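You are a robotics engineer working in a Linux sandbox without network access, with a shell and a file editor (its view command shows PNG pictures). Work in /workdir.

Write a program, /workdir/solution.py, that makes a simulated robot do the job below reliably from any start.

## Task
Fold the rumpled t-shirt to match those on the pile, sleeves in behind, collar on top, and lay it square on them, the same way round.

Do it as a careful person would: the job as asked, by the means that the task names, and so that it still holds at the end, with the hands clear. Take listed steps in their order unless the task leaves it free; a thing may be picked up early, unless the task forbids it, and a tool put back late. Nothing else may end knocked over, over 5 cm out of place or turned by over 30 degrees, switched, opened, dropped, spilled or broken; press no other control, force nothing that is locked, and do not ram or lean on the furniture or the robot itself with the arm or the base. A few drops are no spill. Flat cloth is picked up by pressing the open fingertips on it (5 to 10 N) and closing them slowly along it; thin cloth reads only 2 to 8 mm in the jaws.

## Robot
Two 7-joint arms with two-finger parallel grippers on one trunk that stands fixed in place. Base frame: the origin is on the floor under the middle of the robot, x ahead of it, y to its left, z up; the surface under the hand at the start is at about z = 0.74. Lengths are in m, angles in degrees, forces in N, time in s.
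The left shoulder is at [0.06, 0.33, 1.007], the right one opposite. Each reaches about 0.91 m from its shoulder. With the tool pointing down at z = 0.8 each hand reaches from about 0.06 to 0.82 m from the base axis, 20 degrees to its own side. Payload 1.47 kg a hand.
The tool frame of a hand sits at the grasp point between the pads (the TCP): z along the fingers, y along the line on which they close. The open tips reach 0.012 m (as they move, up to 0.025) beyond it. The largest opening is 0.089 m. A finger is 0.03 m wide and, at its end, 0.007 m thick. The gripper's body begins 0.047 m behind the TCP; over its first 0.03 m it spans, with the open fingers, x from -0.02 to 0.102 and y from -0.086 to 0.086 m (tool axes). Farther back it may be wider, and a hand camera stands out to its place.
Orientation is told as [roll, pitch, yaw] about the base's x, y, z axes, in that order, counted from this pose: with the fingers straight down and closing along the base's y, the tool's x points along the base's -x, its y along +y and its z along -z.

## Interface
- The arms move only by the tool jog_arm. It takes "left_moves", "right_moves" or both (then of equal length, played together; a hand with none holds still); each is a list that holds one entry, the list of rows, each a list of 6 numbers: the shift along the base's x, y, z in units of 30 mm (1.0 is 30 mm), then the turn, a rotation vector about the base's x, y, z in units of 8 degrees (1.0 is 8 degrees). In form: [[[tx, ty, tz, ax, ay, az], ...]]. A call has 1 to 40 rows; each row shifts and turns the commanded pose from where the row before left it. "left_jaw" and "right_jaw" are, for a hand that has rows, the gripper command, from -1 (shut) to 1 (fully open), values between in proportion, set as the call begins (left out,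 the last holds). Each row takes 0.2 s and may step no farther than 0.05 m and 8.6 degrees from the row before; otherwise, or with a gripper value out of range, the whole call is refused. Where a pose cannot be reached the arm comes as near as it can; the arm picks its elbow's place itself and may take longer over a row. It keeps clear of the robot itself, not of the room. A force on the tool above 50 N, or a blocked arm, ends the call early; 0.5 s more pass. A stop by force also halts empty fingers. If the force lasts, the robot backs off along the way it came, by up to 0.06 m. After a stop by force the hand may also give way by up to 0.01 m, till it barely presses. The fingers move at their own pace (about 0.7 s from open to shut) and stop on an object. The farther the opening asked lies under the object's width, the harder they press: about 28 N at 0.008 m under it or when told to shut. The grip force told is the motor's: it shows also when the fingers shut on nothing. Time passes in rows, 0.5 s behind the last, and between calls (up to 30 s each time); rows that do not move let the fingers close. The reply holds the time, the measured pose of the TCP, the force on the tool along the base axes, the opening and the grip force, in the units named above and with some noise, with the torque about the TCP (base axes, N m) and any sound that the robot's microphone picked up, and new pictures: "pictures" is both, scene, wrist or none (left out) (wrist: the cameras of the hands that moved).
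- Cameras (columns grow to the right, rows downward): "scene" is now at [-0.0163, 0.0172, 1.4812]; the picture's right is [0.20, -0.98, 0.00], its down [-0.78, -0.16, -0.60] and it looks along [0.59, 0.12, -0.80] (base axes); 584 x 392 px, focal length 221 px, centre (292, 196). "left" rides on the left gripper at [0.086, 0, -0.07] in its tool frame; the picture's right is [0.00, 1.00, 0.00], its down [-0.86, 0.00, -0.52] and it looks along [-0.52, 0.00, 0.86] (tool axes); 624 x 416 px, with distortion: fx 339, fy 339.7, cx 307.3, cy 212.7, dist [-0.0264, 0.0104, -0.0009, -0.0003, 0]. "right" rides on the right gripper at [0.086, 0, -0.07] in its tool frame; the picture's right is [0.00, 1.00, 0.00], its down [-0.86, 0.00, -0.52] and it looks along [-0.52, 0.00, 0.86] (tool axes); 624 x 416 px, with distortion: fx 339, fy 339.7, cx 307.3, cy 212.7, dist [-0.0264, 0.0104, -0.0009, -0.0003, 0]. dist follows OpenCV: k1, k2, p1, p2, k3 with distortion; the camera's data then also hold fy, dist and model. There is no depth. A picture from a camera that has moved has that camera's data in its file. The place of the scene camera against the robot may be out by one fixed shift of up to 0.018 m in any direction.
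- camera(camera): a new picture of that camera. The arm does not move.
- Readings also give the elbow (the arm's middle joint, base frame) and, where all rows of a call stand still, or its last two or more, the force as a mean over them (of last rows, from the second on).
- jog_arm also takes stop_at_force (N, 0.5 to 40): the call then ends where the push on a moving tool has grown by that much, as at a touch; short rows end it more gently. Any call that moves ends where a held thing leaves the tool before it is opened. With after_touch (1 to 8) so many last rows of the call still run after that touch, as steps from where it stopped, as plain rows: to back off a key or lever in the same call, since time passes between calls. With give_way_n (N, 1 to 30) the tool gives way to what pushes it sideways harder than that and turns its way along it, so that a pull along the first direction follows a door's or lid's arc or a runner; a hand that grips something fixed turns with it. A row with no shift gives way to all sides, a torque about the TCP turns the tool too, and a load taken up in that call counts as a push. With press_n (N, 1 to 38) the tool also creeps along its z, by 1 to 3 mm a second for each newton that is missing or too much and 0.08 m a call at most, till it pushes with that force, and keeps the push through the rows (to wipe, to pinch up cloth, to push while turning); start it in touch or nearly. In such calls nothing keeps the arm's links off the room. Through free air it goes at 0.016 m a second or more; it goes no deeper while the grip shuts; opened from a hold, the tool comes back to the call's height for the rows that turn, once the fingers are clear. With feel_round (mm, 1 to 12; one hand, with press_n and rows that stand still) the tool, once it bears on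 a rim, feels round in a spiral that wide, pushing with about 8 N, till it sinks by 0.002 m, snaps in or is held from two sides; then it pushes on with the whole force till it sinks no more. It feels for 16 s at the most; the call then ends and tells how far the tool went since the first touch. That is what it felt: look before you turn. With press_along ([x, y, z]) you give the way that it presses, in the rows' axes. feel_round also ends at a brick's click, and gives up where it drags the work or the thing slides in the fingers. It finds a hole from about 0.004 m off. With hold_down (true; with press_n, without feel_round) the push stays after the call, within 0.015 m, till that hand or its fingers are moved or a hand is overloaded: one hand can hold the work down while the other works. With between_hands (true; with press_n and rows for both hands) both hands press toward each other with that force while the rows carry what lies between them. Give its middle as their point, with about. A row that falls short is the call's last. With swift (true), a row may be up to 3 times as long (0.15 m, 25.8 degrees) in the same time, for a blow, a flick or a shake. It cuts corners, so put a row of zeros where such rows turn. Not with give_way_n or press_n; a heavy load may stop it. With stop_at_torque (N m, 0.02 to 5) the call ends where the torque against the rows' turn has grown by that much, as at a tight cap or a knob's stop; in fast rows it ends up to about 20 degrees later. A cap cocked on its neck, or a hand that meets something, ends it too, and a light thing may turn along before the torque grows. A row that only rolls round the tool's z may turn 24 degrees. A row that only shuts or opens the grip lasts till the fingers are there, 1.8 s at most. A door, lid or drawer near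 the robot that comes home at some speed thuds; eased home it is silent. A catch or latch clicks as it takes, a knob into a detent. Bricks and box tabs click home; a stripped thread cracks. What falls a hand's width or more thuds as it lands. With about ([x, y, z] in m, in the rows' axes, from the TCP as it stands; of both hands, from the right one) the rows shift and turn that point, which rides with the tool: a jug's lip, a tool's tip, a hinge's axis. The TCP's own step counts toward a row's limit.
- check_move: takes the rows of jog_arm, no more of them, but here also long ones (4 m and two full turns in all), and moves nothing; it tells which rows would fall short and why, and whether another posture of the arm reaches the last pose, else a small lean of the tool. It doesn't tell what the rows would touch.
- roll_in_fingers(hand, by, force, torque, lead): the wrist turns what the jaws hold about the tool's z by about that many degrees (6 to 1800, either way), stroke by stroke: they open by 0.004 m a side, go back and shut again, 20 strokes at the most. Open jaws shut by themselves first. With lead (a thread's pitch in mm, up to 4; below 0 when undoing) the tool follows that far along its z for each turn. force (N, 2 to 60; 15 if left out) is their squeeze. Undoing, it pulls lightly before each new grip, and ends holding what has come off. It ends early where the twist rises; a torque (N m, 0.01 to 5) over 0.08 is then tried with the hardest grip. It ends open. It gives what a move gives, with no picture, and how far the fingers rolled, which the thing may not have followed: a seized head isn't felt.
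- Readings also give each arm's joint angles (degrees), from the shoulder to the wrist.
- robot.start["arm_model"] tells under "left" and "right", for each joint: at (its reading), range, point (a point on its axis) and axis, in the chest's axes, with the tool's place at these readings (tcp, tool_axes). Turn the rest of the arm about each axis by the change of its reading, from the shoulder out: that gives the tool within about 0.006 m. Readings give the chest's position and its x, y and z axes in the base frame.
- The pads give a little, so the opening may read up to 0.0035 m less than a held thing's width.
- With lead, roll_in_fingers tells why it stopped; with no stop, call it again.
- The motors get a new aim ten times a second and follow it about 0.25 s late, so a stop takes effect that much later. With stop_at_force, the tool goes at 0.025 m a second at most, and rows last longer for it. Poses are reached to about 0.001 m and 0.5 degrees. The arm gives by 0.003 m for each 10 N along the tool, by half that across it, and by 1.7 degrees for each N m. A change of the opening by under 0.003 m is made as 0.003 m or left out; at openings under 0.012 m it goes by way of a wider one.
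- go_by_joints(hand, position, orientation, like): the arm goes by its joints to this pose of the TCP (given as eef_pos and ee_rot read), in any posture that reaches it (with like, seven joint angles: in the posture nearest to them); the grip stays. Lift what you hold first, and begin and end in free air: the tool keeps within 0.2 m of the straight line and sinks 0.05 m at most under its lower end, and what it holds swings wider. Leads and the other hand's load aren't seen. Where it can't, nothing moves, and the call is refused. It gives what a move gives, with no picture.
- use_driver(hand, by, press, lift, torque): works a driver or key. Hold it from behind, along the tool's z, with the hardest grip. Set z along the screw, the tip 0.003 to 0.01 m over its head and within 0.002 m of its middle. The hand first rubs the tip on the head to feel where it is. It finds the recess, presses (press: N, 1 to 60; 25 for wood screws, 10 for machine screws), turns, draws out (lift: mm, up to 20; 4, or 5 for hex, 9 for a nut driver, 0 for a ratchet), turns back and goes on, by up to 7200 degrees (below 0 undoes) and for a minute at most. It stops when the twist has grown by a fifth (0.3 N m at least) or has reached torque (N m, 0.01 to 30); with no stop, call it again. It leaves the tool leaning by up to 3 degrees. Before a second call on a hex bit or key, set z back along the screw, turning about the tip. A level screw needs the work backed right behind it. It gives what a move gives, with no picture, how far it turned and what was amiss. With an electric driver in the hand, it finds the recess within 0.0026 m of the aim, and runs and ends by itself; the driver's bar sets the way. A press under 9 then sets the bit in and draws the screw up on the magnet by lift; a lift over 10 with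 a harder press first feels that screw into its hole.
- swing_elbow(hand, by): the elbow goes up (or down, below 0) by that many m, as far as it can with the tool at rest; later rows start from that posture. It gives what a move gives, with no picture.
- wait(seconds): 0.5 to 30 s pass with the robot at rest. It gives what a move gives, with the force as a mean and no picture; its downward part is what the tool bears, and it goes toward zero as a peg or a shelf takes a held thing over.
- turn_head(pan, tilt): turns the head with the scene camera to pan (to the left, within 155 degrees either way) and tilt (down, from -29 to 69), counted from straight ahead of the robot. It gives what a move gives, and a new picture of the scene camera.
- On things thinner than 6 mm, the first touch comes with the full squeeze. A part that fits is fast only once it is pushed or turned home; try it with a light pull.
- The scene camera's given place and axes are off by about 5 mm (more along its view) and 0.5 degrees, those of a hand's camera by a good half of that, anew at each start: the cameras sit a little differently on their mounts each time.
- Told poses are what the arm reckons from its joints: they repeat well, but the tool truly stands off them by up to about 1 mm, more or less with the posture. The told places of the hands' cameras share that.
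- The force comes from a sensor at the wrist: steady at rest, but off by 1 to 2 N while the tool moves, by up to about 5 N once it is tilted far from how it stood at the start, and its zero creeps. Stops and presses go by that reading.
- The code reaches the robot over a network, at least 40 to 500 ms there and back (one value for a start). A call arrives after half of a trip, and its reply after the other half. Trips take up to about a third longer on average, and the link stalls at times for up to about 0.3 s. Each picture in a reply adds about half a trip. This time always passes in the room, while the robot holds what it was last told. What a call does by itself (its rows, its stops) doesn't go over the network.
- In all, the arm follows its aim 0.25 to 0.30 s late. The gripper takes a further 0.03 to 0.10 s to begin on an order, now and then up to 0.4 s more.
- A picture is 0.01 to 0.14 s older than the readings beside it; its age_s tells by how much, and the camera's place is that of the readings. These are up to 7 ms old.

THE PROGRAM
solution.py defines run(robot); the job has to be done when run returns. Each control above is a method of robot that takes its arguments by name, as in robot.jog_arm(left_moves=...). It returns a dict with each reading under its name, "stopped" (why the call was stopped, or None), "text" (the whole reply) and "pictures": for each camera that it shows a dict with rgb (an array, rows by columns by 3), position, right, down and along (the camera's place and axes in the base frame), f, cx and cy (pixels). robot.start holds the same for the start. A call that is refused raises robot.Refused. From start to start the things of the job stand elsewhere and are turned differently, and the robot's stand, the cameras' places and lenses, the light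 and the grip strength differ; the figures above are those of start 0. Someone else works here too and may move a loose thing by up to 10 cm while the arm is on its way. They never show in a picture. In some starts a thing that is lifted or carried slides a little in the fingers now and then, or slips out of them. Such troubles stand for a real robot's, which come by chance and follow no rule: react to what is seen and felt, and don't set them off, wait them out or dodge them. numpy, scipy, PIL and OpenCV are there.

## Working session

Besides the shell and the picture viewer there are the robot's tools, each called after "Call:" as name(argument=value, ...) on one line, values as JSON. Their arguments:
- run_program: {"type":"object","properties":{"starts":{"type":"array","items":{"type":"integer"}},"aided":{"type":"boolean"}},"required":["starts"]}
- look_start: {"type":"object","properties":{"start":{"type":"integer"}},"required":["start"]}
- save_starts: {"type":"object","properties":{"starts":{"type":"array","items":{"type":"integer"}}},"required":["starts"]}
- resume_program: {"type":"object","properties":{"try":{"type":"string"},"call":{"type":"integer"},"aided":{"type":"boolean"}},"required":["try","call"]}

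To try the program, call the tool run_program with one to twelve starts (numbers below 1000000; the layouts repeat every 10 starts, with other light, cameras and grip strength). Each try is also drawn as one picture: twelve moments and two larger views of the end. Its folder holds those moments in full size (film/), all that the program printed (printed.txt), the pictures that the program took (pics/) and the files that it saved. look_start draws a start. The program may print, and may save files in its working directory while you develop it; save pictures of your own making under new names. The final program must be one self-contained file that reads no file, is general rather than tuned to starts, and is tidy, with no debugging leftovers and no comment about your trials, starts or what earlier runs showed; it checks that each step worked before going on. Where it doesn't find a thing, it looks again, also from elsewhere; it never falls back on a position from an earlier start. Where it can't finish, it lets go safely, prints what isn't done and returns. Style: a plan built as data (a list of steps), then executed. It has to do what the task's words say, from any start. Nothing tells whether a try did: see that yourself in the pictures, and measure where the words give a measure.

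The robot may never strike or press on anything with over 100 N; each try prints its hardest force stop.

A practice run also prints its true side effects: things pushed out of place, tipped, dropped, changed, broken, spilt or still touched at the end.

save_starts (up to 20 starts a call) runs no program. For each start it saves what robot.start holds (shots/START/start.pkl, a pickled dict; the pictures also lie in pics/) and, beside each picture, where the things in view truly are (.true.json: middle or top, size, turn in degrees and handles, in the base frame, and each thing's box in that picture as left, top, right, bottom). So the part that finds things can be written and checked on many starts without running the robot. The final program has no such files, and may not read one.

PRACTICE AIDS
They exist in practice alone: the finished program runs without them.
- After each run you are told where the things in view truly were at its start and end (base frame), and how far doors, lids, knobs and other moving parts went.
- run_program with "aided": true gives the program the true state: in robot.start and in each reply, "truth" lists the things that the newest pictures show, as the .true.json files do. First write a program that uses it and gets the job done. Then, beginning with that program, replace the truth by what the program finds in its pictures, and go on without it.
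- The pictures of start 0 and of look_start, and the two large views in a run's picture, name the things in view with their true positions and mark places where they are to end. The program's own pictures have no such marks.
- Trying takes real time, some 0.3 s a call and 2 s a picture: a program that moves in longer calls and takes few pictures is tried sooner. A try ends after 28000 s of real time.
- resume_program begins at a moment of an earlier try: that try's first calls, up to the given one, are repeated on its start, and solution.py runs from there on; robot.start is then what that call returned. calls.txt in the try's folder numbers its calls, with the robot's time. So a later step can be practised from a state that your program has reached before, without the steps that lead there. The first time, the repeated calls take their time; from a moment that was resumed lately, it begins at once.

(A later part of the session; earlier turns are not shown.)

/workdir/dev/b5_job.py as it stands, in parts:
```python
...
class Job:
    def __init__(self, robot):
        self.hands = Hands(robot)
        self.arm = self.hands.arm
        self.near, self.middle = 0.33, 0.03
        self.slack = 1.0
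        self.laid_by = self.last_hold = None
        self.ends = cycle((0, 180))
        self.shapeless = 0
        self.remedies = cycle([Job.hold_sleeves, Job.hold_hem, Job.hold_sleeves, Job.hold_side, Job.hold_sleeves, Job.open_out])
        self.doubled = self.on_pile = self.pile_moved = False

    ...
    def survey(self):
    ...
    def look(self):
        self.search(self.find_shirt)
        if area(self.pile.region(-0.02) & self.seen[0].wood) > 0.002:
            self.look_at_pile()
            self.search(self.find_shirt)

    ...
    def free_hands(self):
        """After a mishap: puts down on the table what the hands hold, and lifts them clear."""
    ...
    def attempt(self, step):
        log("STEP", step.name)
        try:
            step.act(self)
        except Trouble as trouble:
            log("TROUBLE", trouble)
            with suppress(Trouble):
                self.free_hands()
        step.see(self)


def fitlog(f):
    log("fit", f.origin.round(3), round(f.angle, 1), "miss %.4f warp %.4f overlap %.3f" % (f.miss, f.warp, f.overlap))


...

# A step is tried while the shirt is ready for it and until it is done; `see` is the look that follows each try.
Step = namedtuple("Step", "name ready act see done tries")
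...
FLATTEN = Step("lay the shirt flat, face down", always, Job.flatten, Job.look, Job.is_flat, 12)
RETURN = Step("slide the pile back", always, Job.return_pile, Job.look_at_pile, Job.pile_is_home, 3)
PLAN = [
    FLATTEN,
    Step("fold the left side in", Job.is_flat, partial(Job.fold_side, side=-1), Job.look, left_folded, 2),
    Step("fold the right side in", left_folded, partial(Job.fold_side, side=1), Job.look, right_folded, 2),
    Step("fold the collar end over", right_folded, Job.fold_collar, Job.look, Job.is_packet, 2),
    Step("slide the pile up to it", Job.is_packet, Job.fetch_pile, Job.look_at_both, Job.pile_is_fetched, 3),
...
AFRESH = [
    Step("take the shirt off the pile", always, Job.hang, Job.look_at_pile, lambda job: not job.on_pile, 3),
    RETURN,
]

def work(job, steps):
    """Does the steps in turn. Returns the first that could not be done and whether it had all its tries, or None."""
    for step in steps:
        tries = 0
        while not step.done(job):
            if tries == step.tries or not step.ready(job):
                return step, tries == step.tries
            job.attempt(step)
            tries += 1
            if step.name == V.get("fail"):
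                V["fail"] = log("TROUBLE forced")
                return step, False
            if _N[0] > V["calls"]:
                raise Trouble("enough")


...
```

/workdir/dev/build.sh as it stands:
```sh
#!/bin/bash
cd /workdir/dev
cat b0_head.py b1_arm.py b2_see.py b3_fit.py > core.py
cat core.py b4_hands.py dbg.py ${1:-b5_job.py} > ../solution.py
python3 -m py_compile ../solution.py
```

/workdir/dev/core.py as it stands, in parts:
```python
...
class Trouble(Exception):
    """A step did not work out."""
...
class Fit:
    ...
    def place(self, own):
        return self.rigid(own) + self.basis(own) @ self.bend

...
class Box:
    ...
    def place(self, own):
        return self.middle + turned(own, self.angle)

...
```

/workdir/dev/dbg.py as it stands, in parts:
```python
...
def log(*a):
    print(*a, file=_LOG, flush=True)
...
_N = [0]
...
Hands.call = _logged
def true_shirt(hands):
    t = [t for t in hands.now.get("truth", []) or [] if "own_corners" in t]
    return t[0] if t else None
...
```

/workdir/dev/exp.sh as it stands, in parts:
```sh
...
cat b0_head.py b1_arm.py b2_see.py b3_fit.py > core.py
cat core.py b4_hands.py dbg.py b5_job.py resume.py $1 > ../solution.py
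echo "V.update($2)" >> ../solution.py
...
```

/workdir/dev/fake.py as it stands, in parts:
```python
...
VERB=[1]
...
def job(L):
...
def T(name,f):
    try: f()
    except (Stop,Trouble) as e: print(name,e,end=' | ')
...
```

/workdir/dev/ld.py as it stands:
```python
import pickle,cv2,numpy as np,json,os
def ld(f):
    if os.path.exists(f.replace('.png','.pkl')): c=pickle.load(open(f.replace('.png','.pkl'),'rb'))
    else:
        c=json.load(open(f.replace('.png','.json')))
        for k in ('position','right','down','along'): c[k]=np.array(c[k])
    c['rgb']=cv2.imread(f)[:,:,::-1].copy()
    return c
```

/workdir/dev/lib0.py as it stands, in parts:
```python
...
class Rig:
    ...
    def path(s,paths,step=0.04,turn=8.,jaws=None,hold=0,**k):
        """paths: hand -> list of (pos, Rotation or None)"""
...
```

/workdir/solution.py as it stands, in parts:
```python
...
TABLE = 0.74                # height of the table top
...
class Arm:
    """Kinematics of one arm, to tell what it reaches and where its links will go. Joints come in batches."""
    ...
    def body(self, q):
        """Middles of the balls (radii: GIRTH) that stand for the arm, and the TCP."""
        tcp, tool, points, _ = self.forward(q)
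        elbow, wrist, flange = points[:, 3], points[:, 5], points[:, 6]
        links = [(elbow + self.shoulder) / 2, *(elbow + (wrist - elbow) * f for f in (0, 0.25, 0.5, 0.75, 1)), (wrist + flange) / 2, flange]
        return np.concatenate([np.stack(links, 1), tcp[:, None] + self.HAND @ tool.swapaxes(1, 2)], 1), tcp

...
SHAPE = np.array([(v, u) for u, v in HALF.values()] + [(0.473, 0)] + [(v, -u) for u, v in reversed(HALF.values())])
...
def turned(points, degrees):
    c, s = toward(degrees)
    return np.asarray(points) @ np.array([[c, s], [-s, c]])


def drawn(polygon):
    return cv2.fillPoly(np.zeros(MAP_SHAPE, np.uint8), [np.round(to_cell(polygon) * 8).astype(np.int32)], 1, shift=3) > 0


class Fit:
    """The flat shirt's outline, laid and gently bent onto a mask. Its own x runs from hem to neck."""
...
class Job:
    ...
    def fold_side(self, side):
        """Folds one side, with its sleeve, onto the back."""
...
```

```bash
cd /workdir/dev && ./build.sh && cat > /tmp/fk3.py <<'E'
import sys; sys.path.insert(0,'/workdir/dev')
import fake; from fake import *
VERB[0]=0
import solution as S
def runs(tag):
    print(tag)
    for L in (1,0,6,7,2,9):
        J=job(L); print(' L',L,end=' '); m,c=J.middle,J.centre; end=np.clip(J.bench.front+0.45,.77,.828); n=end-0.435
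        for a in (0,-6,6):
            J.mask=mask=drawn(turned(SHAPE-[0.24,0],180+a)+[n+0.24,c]); J.fit=f=Fit(mask,180); J.face_up=False
            T('l',lambda:J.fold_side(-1)); T('r',lambda:J.fold_side(1))
        print()
def setrisk(k,m):
    def risk(self,q,wall):
        balls = self.body(q)[0]
        mast = np.linalg.norm(balls[..., :2] - [-0.03, 0], axis=2) - self.GIRTH - 0.1
        room = np.minimum.reduce([wall - self.WALL_GAP - balls[..., 1] - self.GIRTH, k * (balls[..., 2] - self.GIRTH - TABLE - m), mast])
        play = np.minimum(q - self.range[:, 0], self.range[:, 1] - q).min(1)
        return 100 * np.maximum(-room.min(1), 0) + 20 * np.maximum(0.2 - play, 0)
    S.Arm.risk=risk
OLD=np.array([[0, 0, -0.09], [0.08, 0, -0.07], [0, 0.045, -0.07], [0, -0.045, -0.07]])
NEW=S.Arm.HAND.copy()
S.Arm.HAND=OLD; setrisk(2,0); runs('old')
S.Arm.HAND=OLD; setrisk(4,0.005); runs('old hand, new table')
S.Arm.HAND=np.r_[NEW[:2],OLD[2:]]; setrisk(4,0.005); runs('new camera, new table')
S.Arm.HAND=NEW; setrisk(2,0); runs('new hand, old table')
E
python3 /tmp/fk3.py; grep -n "stop" ../runs/038_start56/log.txt | grep -v "stop None" | cut -c1-400 | head -20
```

```text
old
 L 1 l 3.0/1.3 | r 12.2/12.4/7.8/3.0/7.7/0.0 | l 5.8/4.0/4.2/4.5/2.7/5.2/4.0/1.9/3.7 | r 0.2 | l 1.3 | r 15.6/61.7/9.5/6.1/79.9/1.4 | 
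 L 0 l 1.7/0.7 | r 1.8/0.7 | l 5.2/4.2/4.2/3.8/3.1/3.1/2.4/2.2/1.9 | r 0.0 | l 0.0 | r 5.2/4.1/4.4/3.8/3.2/3.3/2.4/2.2/2.0 | 
 L 6 l 1.6/1.4 | r 1.6/5.2/6.7/1.0 | l 4.5/2.0/3.5/3.7/1.2 | r 0.0 | l 0.0 | r 5.4/9.2/1.8/4.1/8.5/1.2 | 
 L 7 l 0.5 | r 0.0 | l 2.4/1.6/2.3/1.7/0.6 | r 0.0 | l 0.0 | r 2.6/5.5/0.0 | 
 L 2 l 0.0 | r 0.0 | l 2.1/1.4 | r 0.0 | l 0.0 | r 2.2/3.8/1.8/1.2 | 
 L 9 l 0.0 | r 0.1 | l 2.5/7.2/0.0 | r 0.0 | l 0.0 | r 2.1/1.3 | 
old hand, new table
 L 1 l 3.0/1.3 | r 15.0/15.2/10.6/3.0/7.7/0.0 | l 7.0/5.3/4.2/5.5/4.0/5.2/4.0/3.7/3.7 | r 0.2 | l 1.3 | r 17.9/64.0/11.8/6.1/79.9/1.4 | 
 L 0 l 1.7/0.7 | r 1.8/0.7 | l 5.2/4.2/4.2/3.8/3.1/3.1/2.4/2.2/1.9 | r 0.0 | l 0.0 | r 5.2/4.1/4.4/3.8/3.2/3.3/2.4/2.2/2.0 | 
 L 6 l 1.6/1.4 | r 1.6/5.2/6.7/1.0 | l 4.5/2.0/3.5/3.7/1.2 | r 0.0 | l 0.0 | r 5.4/9.2/1.8/4.1/8.5/1.2 | 
 L 7 l 0.5 | r 0.0 | l 2.4/1.6/2.3/1.7/0.6 | r 0.0 | l 0.0 | r 2.6/5.5/0.0 | 
 L 2 l 0.0 | r 0.0 | l 2.1/1.4 | r 0.0 | l 0.0 | r 2.2/3.8/1.8/1.2 | 
 L 9 l 0.0 | r 0.1 | l 2.5/7.2/0.0 | r 0.0 | l 0.0 | r 2.1/1.3 | 
new camera, new table
 L 1 l 3.0/2.0/3.8/2.9/0.8 | r 15.3/15.8/11.4/3.2/7.4/0.8 | l 7.5/7.6/5.0/5.2/5.5/5.4/4.0/3.7/3.9 | r 0.6 | l 1.4 | r 18.2/64.0/12.5/6.0/79.9/2.2/4.6/79.0/1.2 | 
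 L 0 l 2.0/1.2 | r 2.1/1.3 | l 5.4/4.7/4.7/3.7/3.5/3.4/2.5/2.3/2.2 | r 0.0 | l 0.0 | r 5.4/4.7/4.9/3.8/3.5/3.6/2.5/2.4/2.3 | 
 L 6 l 1.5/1.3 | r 1.9/5.8/6.7/1.3 | l 4.5/2.8/3.7/3.7/2.0/2.8/3.0/1.7/1.6 | r 0.0 | l 0.0 | r 5.6/9.2/1.8/4.4/8.5/1.2 | 
 L 7 l 0.5 | r 0.0 | l 2.4/1.3 | r 0.0 | l 0.0 | r 3.0/6.0/0.8 | 
 L 2 l 0.0 | r 0.0 | l 2.3/1.8/2.2/1.0 | r 0.0 | l 0.0 | r 2.4/4.3/1.9/1.1 | 
 L 9 l 0.0 | r 0.0 | l 2.8/7.7/0.8 | r 0.0 | l 0.0 | r 2.1/1.5 | 
new hand, old table
 L 1 l 3.0/1.3 | r 13.4/13.9/8.7/3.2/7.4/0.0 | l 7.5/5.3/4.2/5.2/4.1/5.4/4.0/3.7/3.9 | r 0.6 | l 1.4 | r 15.9/61.8/9.5/6.0/79.9/1.4 | 
 L 0 l 2.0/1.2 | r 2.1/1.3 | l 5.4/4.7/4.7/3.7/3.5/3.4/2.5/2.3/2.2 | r 0.0 | l 0.0 | r 5.4/4.7/4.9/3.8/3.5/3.6/2.5/2.4/2.3 | 
 L 6 l 1.5/1.3 | r 1.9/5.8/6.7/1.3 | l 4.5/2.0/3.7/3.7/1.2 | r 0.0 | l 0.0 | r 5.6/9.2/1.8/4.4/8.5/1.2 | 
 L 7 l 0.5 | r 0.0 | l 2.4/1.3 | r 0.0 | l 0.0 | r 3.0/6.0/0.0 | 
 L 2 l 0.0 | r 0.0 | l 2.3/1.8/2.2/1.0 | r 0.0 | l 0.0 | r 2.4/4.3/1.9/1.1 | 
 L 9 l 0.0 | r 0.0 | l 2.8/7.7/0.0 | r 0.0 | l 0.0 | r 2.1/1.5 | 
48:17 jog_arm t 48.9 real 54.3 stop stopped in row 3 (right hand): the force on the tool changed by as much as was asked; the commanded pose now lies on the row's line, as far along as the tool got |l [0.4994, 0.3667, 1.1971] [-0.3, -0.1, -89.8] F[0.4, -2.1, -0.8] o0.0038 g28.0 E[0.106, 0.3339, 1.3011] J[-1.8, -1.3, -2.9, 80.0, 0.0, 101.7, 85.5] |r [0.5005, -0.0876, 1.1961] [1.5, 4.0, -120.0] F[-0
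89:33 jog_arm t 92.9 real 25.1 stop stopped in row 2 (left hand): the force on the tool changed by as much as was asked; the commanded pose now lies on the row's line, as far along as the tool got |l [0.5007, 0.3967, 1.1994] [0.2, 0.3, 90.3] F[-0.1, -2.6, -0.3] o0.0035 g27.6 E[0.1109, 0.3378, 1.2999] J[4.4, -0.2, -13.1, 78.4, 0.2, 102.1, -98.4] |r [0.4991, -0.018, 1.197] [-6.0, -3.7, 100.4] F[0.1,
141:54 jog_arm t 148.3 real 13.6 stop stopped in row 1 (right hand): the force on the tool changed by as much as was asked; the commanded pose now lies on the row's line, as far along as the tool got |l [0.4994, 0.2439, 1.2374] [-0.1, 0.1, 88.6] F[0.0, -2.5, -0.4] o0.0035 g28.0 E[0.1339, 0.316, 1.2951] J[9.5, 4.5, 1.7, 65.6, 0.0, 109.8, -80.2] |r [0.4993, -0.1006, 1.2345] [-4.4, -3.4, 89.1] F[0.2,
316:117 jog_arm t 322.6 real 45.2 stop stopped in row 3 (right hand): the force on the tool changed by as much as was asked; the commanded pose now lies on the row's line, as far along as the tool got |l [0.4992, 0.3968, 1.1989] [-0.4, -0.2, 89.8] F[-0.2, -1.8, -0.7] o0.0045 g28.1 E[0.1049, 0.3379, 1.3011] J[7.8, -1.3, -16.0, 79.8, -0.5, 101.0, -98.5] |r [0.4998, -0.1204, 1.1972] [-1.9, -1.5, 99.9
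355:132 jog_arm t 365.8 real 12.6 stop stopped in row 1 (left hand): the force on the tool changed by as much as was asked; the commanded pose now lies on the row's line, as far along as the tool got |l [0.4992, 0.2262, 1.1961] [0.0, -0.1, -90.0] F[-0.2, -1.2, -0.1] o0.0051 g19.8 E[0.1131, 0.3179, 1.3] J[6.7, 0.4, 6.6, 78.2, 0.1, 101.3, 103.3] |r [0.4998, -0.051, 1.1979] [2.4, 1.7, -89.8] F[0.1, 2
397:147 jog_arm t 411.2 real 13.7 stop stopped in row 1 (right hand): the force on the tool changed by as much as was asked; the commanded pose now lies on the row's line, as far along as the tool got |l [0.4997, 0.4027, 1.1969] [-0.3, -0.1, -90.0] F[-0.1, -1.7, -0.3] o0.0038 g27.9 E[0.1099, 0.336, 1.3] J[-62.5, -0.6, 52.5, 79.0, 0.6, 101.7, 80.2] |r [0.4982, -0.0234, 1.1966] [3.9, 3.2, -89.8] F[-
468:174 jog_arm t 490.0 real 20.1 stop stopped in row 2 (right hand): the force on the tool changed by as much as was asked; the commanded pose now lies on the row's line, as far along as the tool got |l [0.4992, 0.3472, 1.1976] [0.3, 0.0, 90.1] F[-0.1, -1.9, -0.5] o0.0058 g5.4 E[0.104, 0.3329, 1.301] J[10.3, -1.7, -12.2, 80.3, -0.3, 101.6, -91.8] |r [0.5, -0.0694, 1.1963] [-2.2, -0.5, 120.1] F[0.
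507:189 jog_arm t 534.6 real 34.4 stop stopped in row 1 (right hand): the force on the tool changed by as much as was asked; the commanded pose now lies on the row's line, as far along as the tool got |l [0.4979, 0.2781, 1.1963] [-0.4, -0.5, -90.1] F[-0.1, -1.5, -0.5] o0.0035 g28.1 E[0.105, 0.325, 1.301] J[6.9, -1.4, -0.5, 80.3, 0.5, 101.5, 96.4] |r [0.4995, -0.1002, 1.1968] [-0.2, -0.1, -90.3] F[
546:204 jog_arm t 581.7 real 15.6 stop stopped in row 1 (left hand): the force on the tool changed by as much as was asked; the commanded pose now lies on the row's line, as far along as the tool got |l [0.4998, 0.3337, 1.1973] [0.1, 0.2, -89.7] F[0.1, -1.2, -0.3] o0.0058 g3.1 E[0.1031, 0.3311, 1.302] J[5.7, -1.9, -5.9, 80.8, -0.4, 101.1, 90.1] |r [0.4996, 0.0435, 1.195] [-12.2, -5.3, 111.2] F[0.1
585:219 jog_arm t 627.7 real 11.3 stop stopped in row 1 (left hand): the force on the tool changed by as much as was asked; the commanded pose now lies on the row's line, as far along as the tool got |l [0.5008, 0.261, 1.1946] [0.0, 0.0, -90.2] F[0.2, -2.0, 0.0] o0.0038 g27.3 E[0.108, 0.323, 1.3011] J[11.8, -0.8, -2.9, 80.0, 0.0, 100.8, 98.8] |r [0.5004, 0.0157, 1.1966] [6.8, 5.0, -89.8] F[-0.2, 2
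624:234 jog_arm t 670.5 real 11.9 stop stopped in row 1 (right hand): the force on the tool changed by as much as was asked; the commanded pose now lies on the row's line, as far along as the tool got |l [0.5, 0.2217, 1.1953] [-0.2, 0.2, -90.0] F[-0.1, -2.3, -0.6] o0.0061 g19.1 E[0.1159, 0.3158, 1.2988] J[10.6, 1.0, 3.4, 77.7, -0.2, 101.6, 103.9] |r [0.4988, 0.055, 1.1929] [-3.3, 13.8, -150.1] F[0
698:261 jog_arm t 754.9 real 18.7 stop stopped in row 2 (right hand): the force on the tool changed by as much as was asked; the commanded pose now lies on the row's line, as far along as the tool got |l [0.4996, 0.402, 1.1973] [0.1, -0.2, -90.0] F[-0.2, -1.8, -0.7] o0.0035 g27.7 E[0.13, 0.4688, 1.2609] J[-81.9, 33.6, 109.0, 77.2, -33.9, 110.9, 106.9] |r [0.4997, -0.125, 1.1976] [0.1, -0.2, -90.0]
739:276 jog_arm t 796.7 real 40.4 stop stopped in row 1 (right hand): the force on the tool changed by as much as was asked; the commanded pose now lies on the row's line, as far along as the tool got |l [0.4978, 0.2795, 1.1959] [-0.2, -0.3, -89.9] F[-0.2, -2.1, -0.8] o0.0038 g22.7 E[0.1038, 0.3262, 1.301] J[11.2, -1.6, -4.6, 80.6, 0.2, 101.2, 96.7] |r [0.4992, -0.1036, 1.1967] [0.2, -0.1, -90.1] 
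778:291 jog_arm t 845.8 real 10.5 stop stopped in row 1 (right hand): the force on the tool changed by as much as was asked; the commanded pose now lies on the row's line, as far along as the tool got |l [0.4988, 0.2469, 1.2376] [0.2, 0.1, 72.5] F[0.0, -1.5, -0.7] o0.0019 g28.7 E[0.136, 0.318, 1.2949] J[3.3, 4.8, 8.2, 65.3, -0.7, 110.3, -96.2] |r [0.4978, -0.1043, 1.2358] [-2.8, -4.2, 72.9] F[-0.5
820:305 jog_arm t 888.4 real 26.8 stop stopped in row 1 (left hand): the force on the tool changed by as much as was asked; the commanded pose now lies on the row's line, as far along as the tool got |l [0.4991, 0.3956, 1.2127] [0.2, -0.3, -100.0] F[-0.5, -1.1, -1.1] o0.0035 g7.6 E[0.1141, 0.3381, 1.2998] J[1.7, 0.5, -10.5, 75.2, 0.4, 104.3, 71.3] |r [0.4974, -0.04, 1.2156] [-4.0, 6.7, 179.8] F[-0
859:320 jog_arm t 935.1 real 24.9 stop stopped in row 1 (left hand): the force on the tool changed by as much as was asked; the commanded pose now lies on the row's line, as far along as the tool got |l [0.4997, 0.2349, 1.2355] [-0.3, -0.2, -87.2] F[-0.5, -0.4, -1.0] o0.0029 g4.4 E[0.138, 0.319, 1.2941] J[-2.5, 5.3, 16.3, 65.2, -1.3, 109.9, 106.1] |r [0.499, -0.0883, 1.2358] [7.4, 2.6, -77.1] F[0.
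889:330 jog_arm t 963.9 real 11.5 stop stopped in row 2 (right hand): the force on the tool passed its limit at 50 N (the readings are from after the stop); the commanded pose is now the measured one |l [0.8083, 0.2082, 0.7802] [0.2, 35.1, 111.5] F[-0.3, 1.5, -1.1] o0.0301 g0.0 E[0.3479, 0.383, 1.0621] J[-16.8, 71.3, 38.3, 55.1, -3.0, 47.7, -72.8] |r [0.8207, -0.0931, 0.7795] [-0.2, 44.2, -118.3] 
891:TROUBLE a move ended early (stopped in row 2 (right hand): the force on the tool passed its limit at 50 N (the readings are from after the stop); the commanded pose is now the measured one)
```

```bash
cd /workdir/dev && grep -nE "^(32[7-9]|33[0-1]) " ../runs/038_start56/log.txt | sed -E 's/ E\[[^]]*\] J\[[^]]*\]//g' | cut -c1-420; sed -n 872,892p ../runs/038_start56/log.txt | grep -vE "^[0-9]+ " | cut -c1-250
```

```text
883:327 go_by_joints t 957.7 real 3.9 stop None |l [0.66, 0.2985, 1.0091] [0.1, 0.0, 111.6] F[-0.2, 1.1, -0.7] o0.0 g22.5 |r [0.3741, -0.0309, 1.2996] [-0.1, 42.0, 179.9] F[-0.7, 0.4, -0.5] o0.0 g23.0
885:328 go_by_joints t 960.4 real 3.3 stop None |l [0.66, 0.2985, 1.0094] [0.0, 0.0, 111.7] F[-0.5, 1.1, -0.8] o0.0 g22.9 |r [0.6602, -0.0956, 1.01] [0.0, 0.1, -118.4] F[-0.2, -0.1, -0.7] o0.0 g22.5
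887:329 jog_arm t 962.4 real 2.3 stop None |l [0.8083, 0.2072, 0.8255] [0.1, 34.7, 111.4] F[-0.1, 1.6, -0.5] o0.0301 g0.1 |r [0.8206, -0.094, 0.8241] [-0.2, 44.9, -118.3] F[1.6, 0.0, -1.7] o0.0301 g0.0
889:330 jog_arm t 963.9 real 11.5 stop stopped in row 2 (right hand): the force on the tool passed its limit at 50 N (the readings are from after the stop); the commanded pose is now the measured one |l [0.8083, 0.2082, 0.7802] [0.2, 35.1, 111.5] F[-0.3, 1.5, -1.1] o0.0301 g0.0 |r [0.8207, -0.0931, 0.7795] [-0.2, 44.2, -118.3] F[0.7, 0.4, -1.0] o0.0301 g0.1
892:331 jog_arm t 965.9 real 15.5 stop None |l [0.8081, 0.2074, 0.8404] [0.2, 35.1, 111.5] F[-0.7, 1.0, -0.5] o0.0349 g0.1 |r [0.8203, -0.0932, 0.8387] [-0.4, 44.4, -118.5] F[0.3, 0.6, -1.9] o0.0349 g0.1
   truth {'centre': [0.576, 0.049, 0.745], 'corners': [[0.434, 0.274, 0.742], [0.433, -0.167, 0.748], [0.83, -0.104, 0.755], [0.818, 0.22, 0.752]], 'top_z': 0.766, 'own_corners': [[0.825, 0.2, 0.746], [0.835, -0.095, 0.755], [0.432, -0.121, 0.757], [
area 0.1617 print 0.0
fit [0.822 0.058] -178.4 miss 0.0043 warp 0.0173 overlap 0.897
hem 0.312
flat bare 0.039 creases 13 tips [0.396 0.213] [ 0.381 -0.233]
STEP lay the shirt flat, face down
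fit [0.822 0.058] -178.4 miss 0.0043 warp 0.0173 overlap 0.897
hem 0.312
HOLD hold_hem
risk 0.0 {'left': (360, [-21.0, 29.0, 34.0, 75.0, -16.0, 80.0, -56.0]), 'right': (540, [3.0, 42.0, 36.0, 56.0, -23.0, 88.0, -30.0])}
   truth {'centre': [0.576, 0.049, 0.745], 'corners': [[0.434, 0.274, 0.742], [0.433, -0.167, 0.748], [0.83, -0.104, 0.755], [0.818, 0.22, 0.752]], 'top_z': 0.766, 'own_corners': [[0.825, 0.2, 0.746], [0.835, -0.095, 0.755], [0.432, -0.121, 0.757], [
   truth {'centre': [0.576, 0.049, 0.745], 'corners': [[0.434, 0.274, 0.742], [0.433, -0.167, 0.748], [0.83, -0.104, 0.755], [0.818, 0.22, 0.752]], 'top_z': 0.766, 'own_corners': [[0.825, 0.2, 0.746], [0.835, -0.095, 0.755], [0.432, -0.121, 0.757], [
   truth {'centre': [0.576, 0.049, 0.745], 'corners': [[0.434, 0.274, 0.742], [0.433, -0.167, 0.748], [0.83, -0.104, 0.755], [0.818, 0.22, 0.752]], 'top_z': 0.766, 'own_corners': [[0.825, 0.2, 0.746], [0.835, -0.095, 0.755], [0.432, -0.121, 0.757], [
   truth {'centre': [0.576, 0.049, 0.745], 'corners': [[0.434, 0.274, 0.742], [0.433, -0.167, 0.748], [0.83, -0.104, 0.754], [0.829, 0.21, 0.742]], 'top_z': 0.766, 'own_corners': [[0.826, 0.201, 0.745], [0.835, -0.095, 0.755], [0.432, -0.121, 0.757],
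TROUBLE a move ended early (stopped in row 2 (right hand): the force on the tool passed its limit at 50 N (the readings are from after the stop); the commanded pose is now the measured one)
```

```bash
cd /workdir/runs && for r in 03[5-8]_start*; do grep -m1 "^pile " $r/log.txt | sed "s/^/$r /"; done | cut -c1-150 | awk '{print $1, $(NF-6),$(NF-5),$(NF-4),$(NF-3),$(NF-2)}' | column -c 200; grep -l "^ERR" 03*_start*/log.txt | while read f; do echo $f; grep -A30 "^ERR" $f | tail -2 | head -1; done
```

```text
030_start1/log.txt
<run_path>.Trouble: a move ended early (stopped in row 10 (left hand): the force on the tool passed its limit at 50 N (the readings are from after the stop); the commanded pose is now the measured one)
032_start1/log.txt
<run_path>.Trouble: go_by_joints was refused: it found no way there; nothing moved
036_start35/log.txt
    self.free_hands()
037_start45/log.txt
<run_path>.Trouble: enough
037_start47/log.txt
<run_path>.Trouble: enough
037_start49/log.txt
<run_path>.Trouble: enough
038_start59/log.txt
<run_path>.Trouble: enoughbash: column: command not found
```

```bash
cd /workdir/dev && cat story.py chk.py packs.py; ls ../runs/038_start59 | grep -v "^c[0-9]"; ls ../runs/038_start59/pics | head -5; head -5 ../runs/038_start59/calls.txt | cut -c1-200; df -h /workdir | tail -1
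```

```text
"""compact story of a run"""
import sys,re,ast,numpy as np
from metrics import tips
AB={'lay the shirt':'','spread the':'OPEN','draw out':'DRAW','lay it face':'LAY','stroke':'SWEEP','turn out':'TURN','fold the left':'L','fold the right':'R','fold the collar':'COL','slide the pile up':'FETCH','draw it onto':'STACK','slide the pile back':'BACK','take the shirt':'OFF'}
for d in sys.argv[1:]:
    s=d.split('start')[-1]+':'; n=0; last=None; seen=set()
    for l in open(d+'/log.txt',errors='replace'):
        l=l.rstrip()
        if l[:1].isdigit():
            n=int(l.split()[0])
            m=re.search(r'stop stopped in row \d+ \((\w)\w+ hand\): (.{30})',l)
            if m and 'changed' not in l: s+=' !%s:%s'%m.groups()
        elif l.startswith('   truth'): last=ast.literal_eval(l[9:])
        elif l.startswith('STEP'): s+=' |'+next((v for k,v in AB.items() if l[5:].startswith(k)),l[5:])+'@%d'%n; seen=set()
        elif l.startswith('HOLD'): s+=' '+l[5:].replace('hold_','').replace('_out','').upper()
        elif l.startswith(('TROUBLE','MISSED','AFRESH','END','ERR')) or 'Error' in l: s+=' '+l[:48].replace('the ','')
        else:
            k=l.split(' ')[0]
            if k in seen: continue
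            seen.add(k)
            if k=='flat':
                v=[float(x) for x in re.findall(r'-?\d+\.?\d*',l)]; s+=' b%d c%d t%d/%d'%(v[0]*1000,v[1],-v[5]*1000,v[3]*1000)
            elif k=='fit': m=re.search(r'\] (\S+) miss.*overlap (\S+)',l); s+=' a%d o%s'%(float(m[1])%360,m[2][2:4])
            elif k=='hem': s+=' h%d'%(float(l[4:])*1000)
            elif k=='side': s+=' j%d d%d'%tuple(float(x)*1000 for x in re.findall(r'-?\d+\.\d*',l))
    print(s)
"""measures of packet, stack at the station, stack at home"""
import sys,re,ast,os
from core import *
from ld import ld
def marks(d):
    n=0; step=None; out=[]; first=True
    for l in open(d+'/log.txt',errors='replace'):
        if l[:1].isdigit(): n=int(l.split()[0])
        elif l.startswith('STEP'): step=l[5:].strip(); first=True
        elif step and first and l.startswith(('packet','pile ')) and step.startswith(('fold the collar','draw it','slide the pile back')):
            out.append((step[:5],n,[float(x) for x in re.findall(r'-?\d+\.\d*',l)[:2]])); first=False
    return out
def look(d,n,at,z):
    V=[View(ld(d+'/c%03d_%s.png'%(n,h)),z) for h in HANDS if os.path.exists(d+'/c%03d_%s.png'%(n,h))]
    m=min(blobs(agreed(V,'cloth'),0.02),key=lambda m:np.linalg.norm(GRID[m].mean(0)-at)); b=Box(m,0)
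    return V,m,b,m&agreed(V,'print',0.004)
if __name__=='__main__':
  for d in sys.argv[1:]:
    s=d[-7:]; seen=set()
    for k,n,at in marks(d):
        if k in seen: continue
        seen.add(k)
        V,m,b,p=look(d,n,at,0.757 if k=='fold ' else 0.795)
        o=b.own(GRID[p]) if p.any() else np.zeros((1,2)); top=np.percentile(o[:,0],97); dr=o[o[:,0]>top-0.06]
        s+=' | %s %d x %d jut %d near>mark %d far %d y %d'%(k,*b.size*1000,b.jut*1000,(top+b.size[0]/2)*1000,(b.size[0]/2-top)*1000,dr[:,1].mean()*1000)
    print(s)
"""packs.py px cols STEPNAME RUNS: top view of the look that follows the last such step"""
import sys,re,glob
from core import *
from ld import ld
from mont import mont
px,cols,name=int(sys.argv[1]),int(sys.argv[2]),sys.argv[3]; ims=[]
for d in sys.argv[4:]:
    n=0; hit=None; armed=False; last=None
    for l in open(d+'/log.txt',errors='replace'):
        if l[:1].isdigit(): n=int(l.split()[0])
        elif l.startswith('STEP'): armed=name in l and (hit is None or 'slide' not in name)
        elif armed and l.startswith(('packet','pile ')):
            v=[float(x) for x in re.findall(r'-?\d+\.\d*',l)]; hit=(n,v[:2],l.startswith('pile')); armed=False
    if not hit: continue
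    n,c,pile=hit
    cam=ld(d+'/c%03d_left.png'%n); z=0.795 if pile else 0.755
    g=np.linspace(0.16,-0.16,px); P=np.dstack([c[0]+g[:,None]+0*g,c[1]+g[None]+0*g[:,None],np.full((px,px),z)])
    u,v=project(cam,P); im=cv2.remap(cam['rgb'][:,:,::-1].copy(),u,v,cv2.INTER_CUBIC)
    im=np.clip(im*(200/np.percentile(im[...,2],90)),0,255).astype(np.uint8)
    cv2.putText(im,d.split('start')[-1]+' c%d'%n,(3,14),0,0.5,(255,255,255),1); ims.append(im)
mont(ims,'/tmp/m.png',cols)
calls.txt
film
film.png
log.txt
pics
printed.txt
solution.py
000_left.json
000_left.png
000_right.json
000_right.png
000_scene.json
1 4.5 s go_by_joints
2 6.0 s go_by_joints
3 10.6 s go_by_joints
4 12.1 s jog_arm
5 14.2 s go_by_joints
/dev/vda        252G  4.7G   77G   6% /
```

```bash
cd /workdir/runs && for r in 03[5-8]_start*; do grep -m1 "^pile " $r/log.txt | grep -oE "print .*\]" ; done | tr '\n' ';' | cut -c1-2500; echo; grep -A30 "^ERR" 036_start35/log.txt | cut -c1-200
```

```text
print 0.0040 [-0.042  0.008];print 0.0040 [-0.042  0.008];print 0.0037 [-0.042  0.008];print 0.0039 [-0.043  0.008];print 0.0039 [-0.043  0.008];print 0.0039 [-0.043  0.008];print 0.0040 [-0.043  0.008];print 0.0037 [-0.043  0.008];print 0.0038 [-0.042  0.009];print 0.0037 [-0.042  0.008];print 0.0042 [-0.044  0.008];print 0.0040 [-0.042  0.009];print 0.0039 [-0.043  0.008];print 0.0037 [-0.042  0.008];print 0.0038 [-0.044  0.009];print 0.0039 [-0.042  0.008];print 0.0039 [-0.043  0.009];print 0.0035 [-0.042  0.009];print 0.0038 [-0.043  0.008];print 0.0038 [-0.041  0.008];print 0.0041 [-0.044  0.008];print 0.0041 [-0.043  0.009];print 0.0038 [-0.042  0.008];print 0.0040 [-0.042  0.009];print 0.0039 [-0.042  0.008];print 0.0038 [-0.043  0.008];print 0.0039 [-0.042  0.009];print 0.0038 [-0.042  0.008];print 0.0038 [-0.041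  0.008];print 0.0037 [-0.041  0.008];print 0.0042 [-0.044  0.009];

ERR Traceback (most recent call last):
  File "solution.py", line 970, in attempt
    step.act(self)
    ~~~~~~~~^^^^^^
  File "solution.py", line 869, in fold_collar
    self.fold_over(({h: grip(SIDE[h], slant) for h in HANDS} for slant in (25, 0, 45)), 0.036, 0.45, sweep=0.035)
    ~~~~~~~~~~~~~~^^^^^^^^^^^^^^^^^^^^^^^^^^^^^^^^^^^^^^^^^^^^^^^^^^^^^^^^^^^^^^^^^^^^^^^^^^^^^^^^^^^^^^^^^^^^^^^
  File "solution.py", line 820, in fold_over
    self.let_go({h: unit(r[-1][:2] - r[0][:2]) * sweep for h, r in routes.items()}, 0.04)
    ~~~~~~~~~~~^^^^^^^^^^^^^^^^^^^^^^^^^^^^^^^^^^^^^^^^^^^^^^^^^^^^^^^^^^^^^^^^^^^^^^^^^^
  File "solution.py", line 714, in let_go
    self.hands.reach({h: [self.aloft(h, p)] for h, (p, _) in ends.items()}, speed=0.45)
    ~~~~~~~~~~~~~~~~^^^^^^^^^^^^^^^^^^^^^^^^^^^^^^^^^^^^^^^^^^^^^^^^^^^^^^^^^^^^^^^^^^^
  File "solution.py", line 520, in reach
    raise Trouble(f"a move ended early ({reply['stopped'] or 'out of reach'})")
<run_path>.Trouble: a move ended early (out of reach)

During handling of the above exception, another exception occurred:

Traceback (most recent call last):
  File "solution.py", line 1049, in run
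    log("END", execute(job))
               ~~~~~~~^^^^^
  File "solution.py", line 1026, in execute
    failed = work(job, PLAN)
  File "solution.py", line 1017, in work
    job.attempt(step)
    ~~~~~~~~~~~^^^^^^
  File "solution.py", line 973, in attempt
    self.free_hands()
    ~~~~~~~~~~~~~~~^^
```

```bash
cd /workdir/dev && cp b5_job.py old_b5_039pre.py && python3 - <<'E'
s=open('b5_job.py').read()
i=s.index('def fitlog(f):'); j=s.index('# A step is tried while')
logs=s[i:j]
s=s[:i]+"# ---------------------------------------------------------------- the plan\n\n"+s[j:]
i=s.index('def work(job, steps):')
s=s[:i]+'''PASSES = 8


def work(job, steps):
    """Does the steps in turn. Returns the first that could not be done and whether it had all its tries, or None."""
    for step in steps:
        tries, job.doing = 0, step.name
        while not step.done(job):
            if tries == step.tries or not step.ready(job):
                return step, tries == step.tries
            job.attempt(step)
            tries += 1
    return None


def execute(job):
    """Goes through the plan, starting afresh where a step goes wrong."""
    for passes_left in reversed(range(PASSES)):
        failed = work(job, PLAN)
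        if not failed:
            return
        step, stuck = failed
        log("AFRESH", step.name)
        if not passes_left or step is RETURN or work(job, AFRESH):
            job.doing = step.name
            raise Trouble("it did not come out right")
        job.slack = min(job.slack + 0.05, 1.2)
        job.look()
        if stuck:
            job.attempt(FLATTEN)


def run(robot):
    job = Job(robot)
    try:
        job.survey()
        execute(job)
        print("Done: the shirt lies folded on the pile.")
        log("END None")
    except Trouble as trouble:
        print(f"Not done, from this step on: {job.doing} ({trouble}).")
        log("END", job.doing, trouble)
        with suppress(Trouble):
            job.free_hands()
        with suppress(Trouble):
            if job.pile_moved and work(job, [RETURN]):
                print("The pile is not back in its place.")
'''
s=s.replace("""        self.slack = 1.0
""","""        self.doing = "find the shirt and the pile"
        self.slack = 1.0
""")
s=s.replace("        step.see(self)\n\n\n# ---","        step.see(self)\n\n\n# ---")
s=s.replace("]\nPASSES = 8","]\nPASSES = 8")
open('b5_job.py','w').write(s)
d=open('dbg.py').read()
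d=d[:d.index('def true_shirt')]+logs
d=d.replace("    return o\nHands.call","    if _N[0] > 520: raise KeyboardInterrupt('enough')\n    return o\nHands.call")
open('dbg.py','w').write(d)
open('dbg_tail.py','w').write('''

_run = run
def run(robot):
    try:
        _run(robot)
    except BaseException:
        import traceback
        log("ERR", traceback.format_exc())
''')
E
cat > build.sh <<'E'
#!/bin/bash
cd /workdir/dev
cat b0_head.py b1_arm.py b2_see.py b3_fit.py > core.py
cat core.py b4_hands.py dbg.py ${1:-b5_job.py} dbg_tail.py > ../solution.py
python3 -m py_compile ../solution.py
E
./build.sh; tail -85 b5_job.py
```

```text
    def pile_is_home(self):
        return np.linalg.norm(self.pile.middle - self.home.middle) < 0.035 and abs(self.pile.angle - self.home.angle) < 15

    def attempt(self, step):
        log("STEP", step.name)
        try:
            step.act(self)
        except Trouble as trouble:
            log("TROUBLE", trouble)
            with suppress(Trouble):
                self.free_hands()
        step.see(self)


# ---------------------------------------------------------------- the plan

# A step is tried while the shirt is ready for it and until it is done; `see` is the look that follows each try.
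Step = namedtuple("Step", "name ready act see done tries")
always = lambda job: True
left_folded, right_folded = (partial(Job.side_folded, side=s) for s in (-1, 1))
FLATTEN = Step("lay the shirt flat, face down", always, Job.flatten, Job.look, Job.is_flat, 12)
RETURN = Step("slide the pile back", always, Job.return_pile, Job.look_at_pile, Job.pile_is_home, 3)
PLAN = [
    FLATTEN,
    Step("fold the left side in", Job.is_flat, partial(Job.fold_side, side=-1), Job.look, left_folded, 2),
    Step("fold the right side in", left_folded, partial(Job.fold_side, side=1), Job.look, right_folded, 2),
    Step("fold the collar end over", right_folded, Job.fold_collar, Job.look, Job.is_packet, 2),
    Step("slide the pile up to it", Job.is_packet, Job.fetch_pile, Job.look_at_both, Job.pile_is_fetched, 3),
    Step("draw it onto the pile", Job.pile_is_fetched, Job.stack, Job.look_at_both, Job.is_stacked, 2),
    RETURN,
    Step("leave it neat on the pile", always, None, None, Job.is_stacked, 0),
]
AFRESH = [
    Step("take the shirt off the pile", always, Job.hang, Job.look_at_pile, lambda job: not job.on_pile, 3),
    RETURN,
]


PASSES = 8


def work(job, steps):
    """Does the steps in turn. Returns the first that could not be done and whether it had all its tries, or None."""
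    for step in steps:
        tries, job.doing = 0, step.name
        while not step.done(job):
            if tries == step.tries or not step.ready(job):
                return step, tries == step.tries
            job.attempt(step)
            tries += 1
    return None


def execute(job):
    """Goes through the plan, starting afresh where a step goes wrong."""
    for passes_left in reversed(range(PASSES)):
        failed = work(job, PLAN)
        if not failed:
            return
        step, stuck = failed
        log("AFRESH", step.name)
        if not passes_left or step is RETURN or work(job, AFRESH):
            job.doing = step.name
            raise Trouble("it did not come out right")
        job.slack = min(job.slack + 0.05, 1.2)
        job.look()
        if stuck:
            job.attempt(FLATTEN)


def run(robot):
    job = Job(robot)
    try:
        job.survey()
        execute(job)
        print("Done: the shirt lies folded on the pile.")
        log("END None")
    except Trouble as trouble:
        print(f"Not done, from this step on: {job.doing} ({trouble}).")
        log("END", job.doing, trouble)
        with suppress(Trouble):
            job.free_hands()
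        with suppress(Trouble):
            if job.pile_moved and work(job, [RETURN]):
                print("The pile is not back in its place.")
```

Call:
run_program(starts=[60,61,62,63,64,65,66,67,68,69], aided=true)

```text
start 60: the program ran to its end; ended at 297 s after 123 calls; force stops 0; side effects: none; picture: runs/039_start60/film.png
truly, at the start (base frame, m): rumpled orange t-shirt middle [0.573, 0.05, 0.766], its own corners (two of the hem, then the upper outer ends) [[0.518, 0.027, 0.746], [0.544, 0.074, 0.742], [0.583, 0.017, 0.741], [0.569, 0.196, 0.747]], the middle of its top edge [0.612, 0.089, 0.742], 20% lying open; red plug middle [0.598, -0.35, 0.746], turned -90.0 degrees; folded orange t-shirt middle [0.554, 0.507, 0.771], turned -89.0 degrees
truly, at the end (base frame, m): rumpled orange t-shirt middle [0.551, 0.507, 0.793], its own corners (two of the hem, then the upper outer ends) [[0.648, 0.555, 0.79], [0.649, 0.462, 0.792], [0.592, 0.543, 0.788], [0.59, 0.497, 0.791]], the middle of its top edge [0.675, 0.502, 0.784], 28% lying open; folded orange t-shirt middle [0.557, 0.51, 0.771], turned -88.0 degrees; folded orange t-shirt middle [0.569, 0.508, 0.75], turned -88.0 degrees
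Done: the shirt lies folded on the pile.

start 61: the program ran to its end; ended at 366 s after 146 calls; force stops 0; side effects: none; picture: runs/039_start61/film.png
truly, at the start (base frame, m): rumpled orange t-shirt middle [0.662, 0.251, 0.766], its own corners (two of the hem, then the upper outer ends) [[0.611, 0.22, 0.746], [0.63, 0.27, 0.742], [0.677, 0.22, 0.741], [0.637, 0.395, 0.747]], the middle of its top edge [0.695, 0.295, 0.742], 20% lying open; folded orange t-shirt middle [0.604, 0.607, 0.771], turned -89.0 degrees
truly, at the end (base frame, m): rumpled orange t-shirt middle [0.59, 0.606, 0.792], its own corners (two of the hem, then the upper outer ends) [[0.71, 0.648, 0.798], [0.72, 0.563, 0.793], [0.603, 0.651, 0.791], [0.63, 0.61, 0.797]], the middle of its top edge [0.693, 0.618, 0.787], 28% lying open; folded orange t-shirt middle [0.606, 0.612, 0.771], turned -87.0 degrees; folded orange t-shirt middle [0.616, 0.608, 0.75], turned -89.0 degrees
Done: the shirt lies folded on the pile.

start 62: the program ran to its end; ended at 352 s after 124 calls; force stops 0; side effects: none; picture: runs/039_start62/film.png
truly, at the start (base frame, m): rumpled orange t-shirt middle [0.518, 0.03, 0.766], its own corners (two of the hem, then the upper outer ends) [[0.46, 0.018, 0.746], [0.494, 0.059, 0.742], [0.521, -0.004, 0.741], [0.545, 0.174, 0.747]], the middle of its top edge [0.565, 0.06, 0.742], 20% lying open; folded orange t-shirt middle [0.455, 0.507, 0.771], turned -89.0 degrees; folded orange t-shirt middle [0.463, 0.512, 0.75], turned -91.0 degrees
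truly, at the end (base frame, m): rumpled orange t-shirt middle [0.445, 0.504, 0.793], its own corners (two of the hem, then the upper outer ends) [[0.564, 0.558, 0.791], [0.569, 0.451, 0.794], [0.463, 0.539, 0.79], [0.443, 0.53, 0.796]], the middle of its top edge [0.554, 0.512, 0.787], 29% lying open; folded orange t-shirt middle [0.459, 0.508, 0.771], turned -88.0 degrees; folded orange t-shirt middle [0.467, 0.505, 0.75], turned -88.0 degrees
Done: the shirt lies folded on the pile.

start 63: the program ran to its end; ended at 607 s after 215 calls; force stops 0; side effects: none; picture: runs/039_start63/film.png
truly, at the start (base frame, m): rumpled orange t-shirt middle [0.525, 0.011, 0.766], its own corners (two of the hem, then the upper outer ends) [[0.471, -0.014, 0.746], [0.495, 0.034, 0.742], [0.536, -0.022, 0.741], [0.517, 0.157, 0.747]], the middle of its top edge [0.563, 0.051, 0.742], 21% lying open; red plug middle [0.498, -0.45, 0.746], turned -90.0 degrees; folded orange t-shirt middle [0.454, 0.407, 0.771], turned -89.0 degrees
truly, at the end (base frame, m): rumpled orange t-shirt middle [0.442, 0.409, 0.793], its own corners (two of the hem, then the upper outer ends) [[0.556, 0.442, 0.791], [0.556, 0.368, 0.791], [0.481, 0.389, 0.788], [0.488, 0.437, 0.79]], the middle of its top edge [0.545, 0.408, 0.787], 26% lying open; folded orange t-shirt middle [0.447, 0.412, 0.771], turned -88.0 degrees; folded orange t-shirt middle [0.459, 0.41, 0.75], turned -89.0 degrees
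Done: the shirt lies folded on the pile.

start 64: the program ran to its end; ended at 290 s after 124 calls; force stops 1, the hardest at 50 N; side effects: none; picture: runs/039_start64/film.png
truly, at the start (base frame, m): rumpled orange t-shirt middle [0.633, 0.122, 0.766], its own corners (two of the hem, then the upper outer ends) [[0.581, 0.092, 0.746], [0.601, 0.142, 0.742], [0.647, 0.09, 0.741], [0.613, 0.267, 0.747]], the middle of its top edge [0.667, 0.165, 0.742], 20% lying open; red plug middle [0.598, -0.35, 0.746], turned -90.0 degrees; folded orange t-shirt middle [0.554, 0.507, 0.771], turned -89.0 degrees; folded orange t-shirt middle [0.563, 0.512, 0.75], turned -91.0 degrees
truly, at the end (base frame, m): rumpled orange t-shirt middle [0.544, 0.51, 0.793], its own corners (two of the hem, then the upper outer ends) [[0.655, 0.526, 0.791], [0.634, 0.469, 0.795], [0.55, 0.535, 0.786], [0.569, 0.491, 0.795]], the middle of its top edge [0.648, 0.495, 0.791], 29% lying open; folded orange t-shirt middle [0.552, 0.513, 0.771], turned -88.0 degrees; folded orange t-shirt middle [0.559, 0.509, 0.75], turned -89.0 degrees
Done: the shirt lies folded on the pile.

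start 65: the program ran to its end; ended at 318 s after 122 calls; force stops 0; side effects: none; picture: runs/039_start65/film.png
truly, at the start (base frame, m): rumpled orange t-shirt middle [0.476, -0.044, 0.766], its own corners (two of the hem, then the upper outer ends) [[0.417, -0.043, 0.746], [0.459, -0.011, 0.742], [0.472, -0.079, 0.741], [0.534, 0.09, 0.747]], the middle of its top edge [0.528, -0.025, 0.742], 20% lying open; folded orange t-shirt middle [0.504, 0.357, 0.771], turned -89.0 degrees; red plug middle [0.548, -0.5, 0.746], turned -90.0 degrees; folded orange t-shirt middle [0.513, 0.362, 0.75], turned -91.0 degrees
truly, at the end (base frame, m): rumpled orange t-shirt middle [0.495, 0.36, 0.791], its own corners (two of the hem, then the upper outer ends) [[0.615, 0.398, 0.791], [0.612, 0.297, 0.793], [0.516, 0.382, 0.789], [0.527, 0.339, 0.791]], the middle of its top edge [0.599, 0.361, 0.787], 30% lying open; folded orange t-shirt middle [0.505, 0.366, 0.771], turned -87.0 degrees; folded orange t-shirt middle [0.512, 0.359, 0.75], turned -88.0 degrees
Done: the shirt lies folded on the pile.

start 66: the program ran to its end; ended at 310 s after 124 calls; force stops 0; side effects: none; picture: runs/039_start66/film.png
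truly, at the start (base frame, m): rumpled orange t-shirt middle [0.624, 0.22, 0.766], its own corners (two of the hem, then the upper outer ends) [[0.583, 0.176, 0.746], [0.588, 0.23, 0.742], [0.646, 0.193, 0.741], [0.563, 0.353, 0.747]], the middle of its top edge [0.645, 0.271, 0.742], 20% lying open; red plug middle [0.598, -0.25, 0.746], turned -90.0 degrees; folded orange t-shirt middle [0.555, 0.607, 0.771], turned -89.0 degrees
truly, at the end (base frame, m): rumpled orange t-shirt middle [0.544, 0.605, 0.793], its own corners (two of the hem, then the upper outer ends) [[0.668, 0.658, 0.793], [0.667, 0.558, 0.793], [0.514, 0.603, 0.787], [0.52, 0.631, 0.791]], the middle of its top edge [0.646, 0.617, 0.787], 28% lying open; folded orange t-shirt middle [0.556, 0.606, 0.771], turned -87.0 degrees; folded orange t-shirt middle [0.564, 0.604, 0.75], turned -89.0 degrees
Done: the shirt lies folded on the pile.

start 67: the program ran to its end; ended at 406 s after 138 calls; force stops 0; side effects: none; picture: runs/039_start67/film.png
truly, at the start (base frame, m): rumpled orange t-shirt middle [0.564, 0.233, 0.766], its own corners (two of the hem, then the upper outer ends) [[0.506, 0.22, 0.746], [0.54, 0.261, 0.742], [0.568, 0.198, 0.741], [0.59, 0.376, 0.747]], the middle of its top edge [0.61, 0.263, 0.742], 20% lying open; red plug middle [0.548, -0.25, 0.746], turned -90.0 degrees; folded orange t-shirt middle [0.504, 0.607, 0.771], turned -89.0 degrees; folded orange t-shirt middle [0.513, 0.612, 0.75], turned -91.0 degrees
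truly, at the end (base frame, m): rumpled orange t-shirt middle [0.486, 0.603, 0.791], its own corners (two of the hem, then the upper outer ends) [[0.607, 0.666, 0.794], [0.614, 0.565, 0.789], [0.498, 0.603, 0.787], [0.511, 0.579, 0.798]], the middle of its top edge [0.589, 0.609, 0.787], 30% lying open; folded orange t-shirt middle [0.497, 0.612, 0.771], turned -87.0 degrees; folded orange t-shirt middle [0.506, 0.603, 0.75], turned -90.0 degrees
Done: the shirt lies folded on the pile.

start 68: the program ran to its end; ended at 318 s after 127 calls; force stops 0; side effects: none; picture: runs/039_start68/film.png
truly, at the start (base frame, m): rumpled orange t-shirt middle [0.574, 0.21, 0.766], its own corners (two of the hem, then the upper outer ends) [[0.532, 0.168, 0.746], [0.539, 0.222, 0.742], [0.596, 0.183, 0.741], [0.519, 0.345, 0.747]], the middle of its top edge [0.597, 0.26, 0.742], 21% lying open; folded orange t-shirt middle [0.505, 0.607, 0.771], turned -89.0 degrees; folded orange t-shirt middle [0.513, 0.612, 0.75], turned -91.0 degrees; red plug middle [0.548, -0.25, 0.746], turned -90.0 degrees
truly, at the end (base frame, m): rumpled orange t-shirt middle [0.501, 0.606, 0.794], its own corners (two of the hem, then the upper outer ends) [[0.626, 0.647, 0.794], [0.626, 0.563, 0.793], [0.492, 0.617, 0.786], [0.486, 0.641, 0.793]], the middle of its top edge [0.605, 0.599, 0.787], 27% lying open; folded orange t-shirt middle [0.504, 0.61, 0.771], turned -89.0 degrees; folded orange t-shirt middle [0.514, 0.607, 0.75], turned -90.0 degrees
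Done: the shirt lies folded on the pile.

start 69: the program ran to its end; ended at 334 s after 133 calls; force stops 1, the hardest at 50 N; side effects: none; picture: runs/039_start69/film.png
truly, at the start (base frame, m): rumpled orange t-shirt middle [0.473, -0.092, 0.766], its own corners (two of the hem, then the upper outer ends) [[0.42, -0.121, 0.746], [0.442, -0.071, 0.742], [0.486, -0.125, 0.741], [0.457, 0.053, 0.747]], the middle of its top edge [0.508, -0.051, 0.742], 20% lying open; red plug middle [0.448, -0.5, 0.746], turned -90.0 degrees; folded orange t-shirt middle [0.404, 0.357, 0.771], turned -89.0 degrees; folded orange t-shirt middle [0.413, 0.362, 0.75], turned -91.0 degrees
truly, at the end (base frame, m): rumpled orange t-shirt middle [0.39, 0.365, 0.792], its own corners (two of the hem, then the upper outer ends) [[0.504, 0.418, 0.791], [0.522, 0.347, 0.796], [0.394, 0.416, 0.786], [0.418, 0.333, 0.796]], the middle of its top edge [0.493, 0.356, 0.788], 29% lying open; folded orange t-shirt middle [0.402, 0.361, 0.771], turned -89.0 degrees; folded orange t-shirt middle [0.413, 0.36, 0.75], turned -90.0 degrees
Done: the shirt lies folded on the pile.
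```

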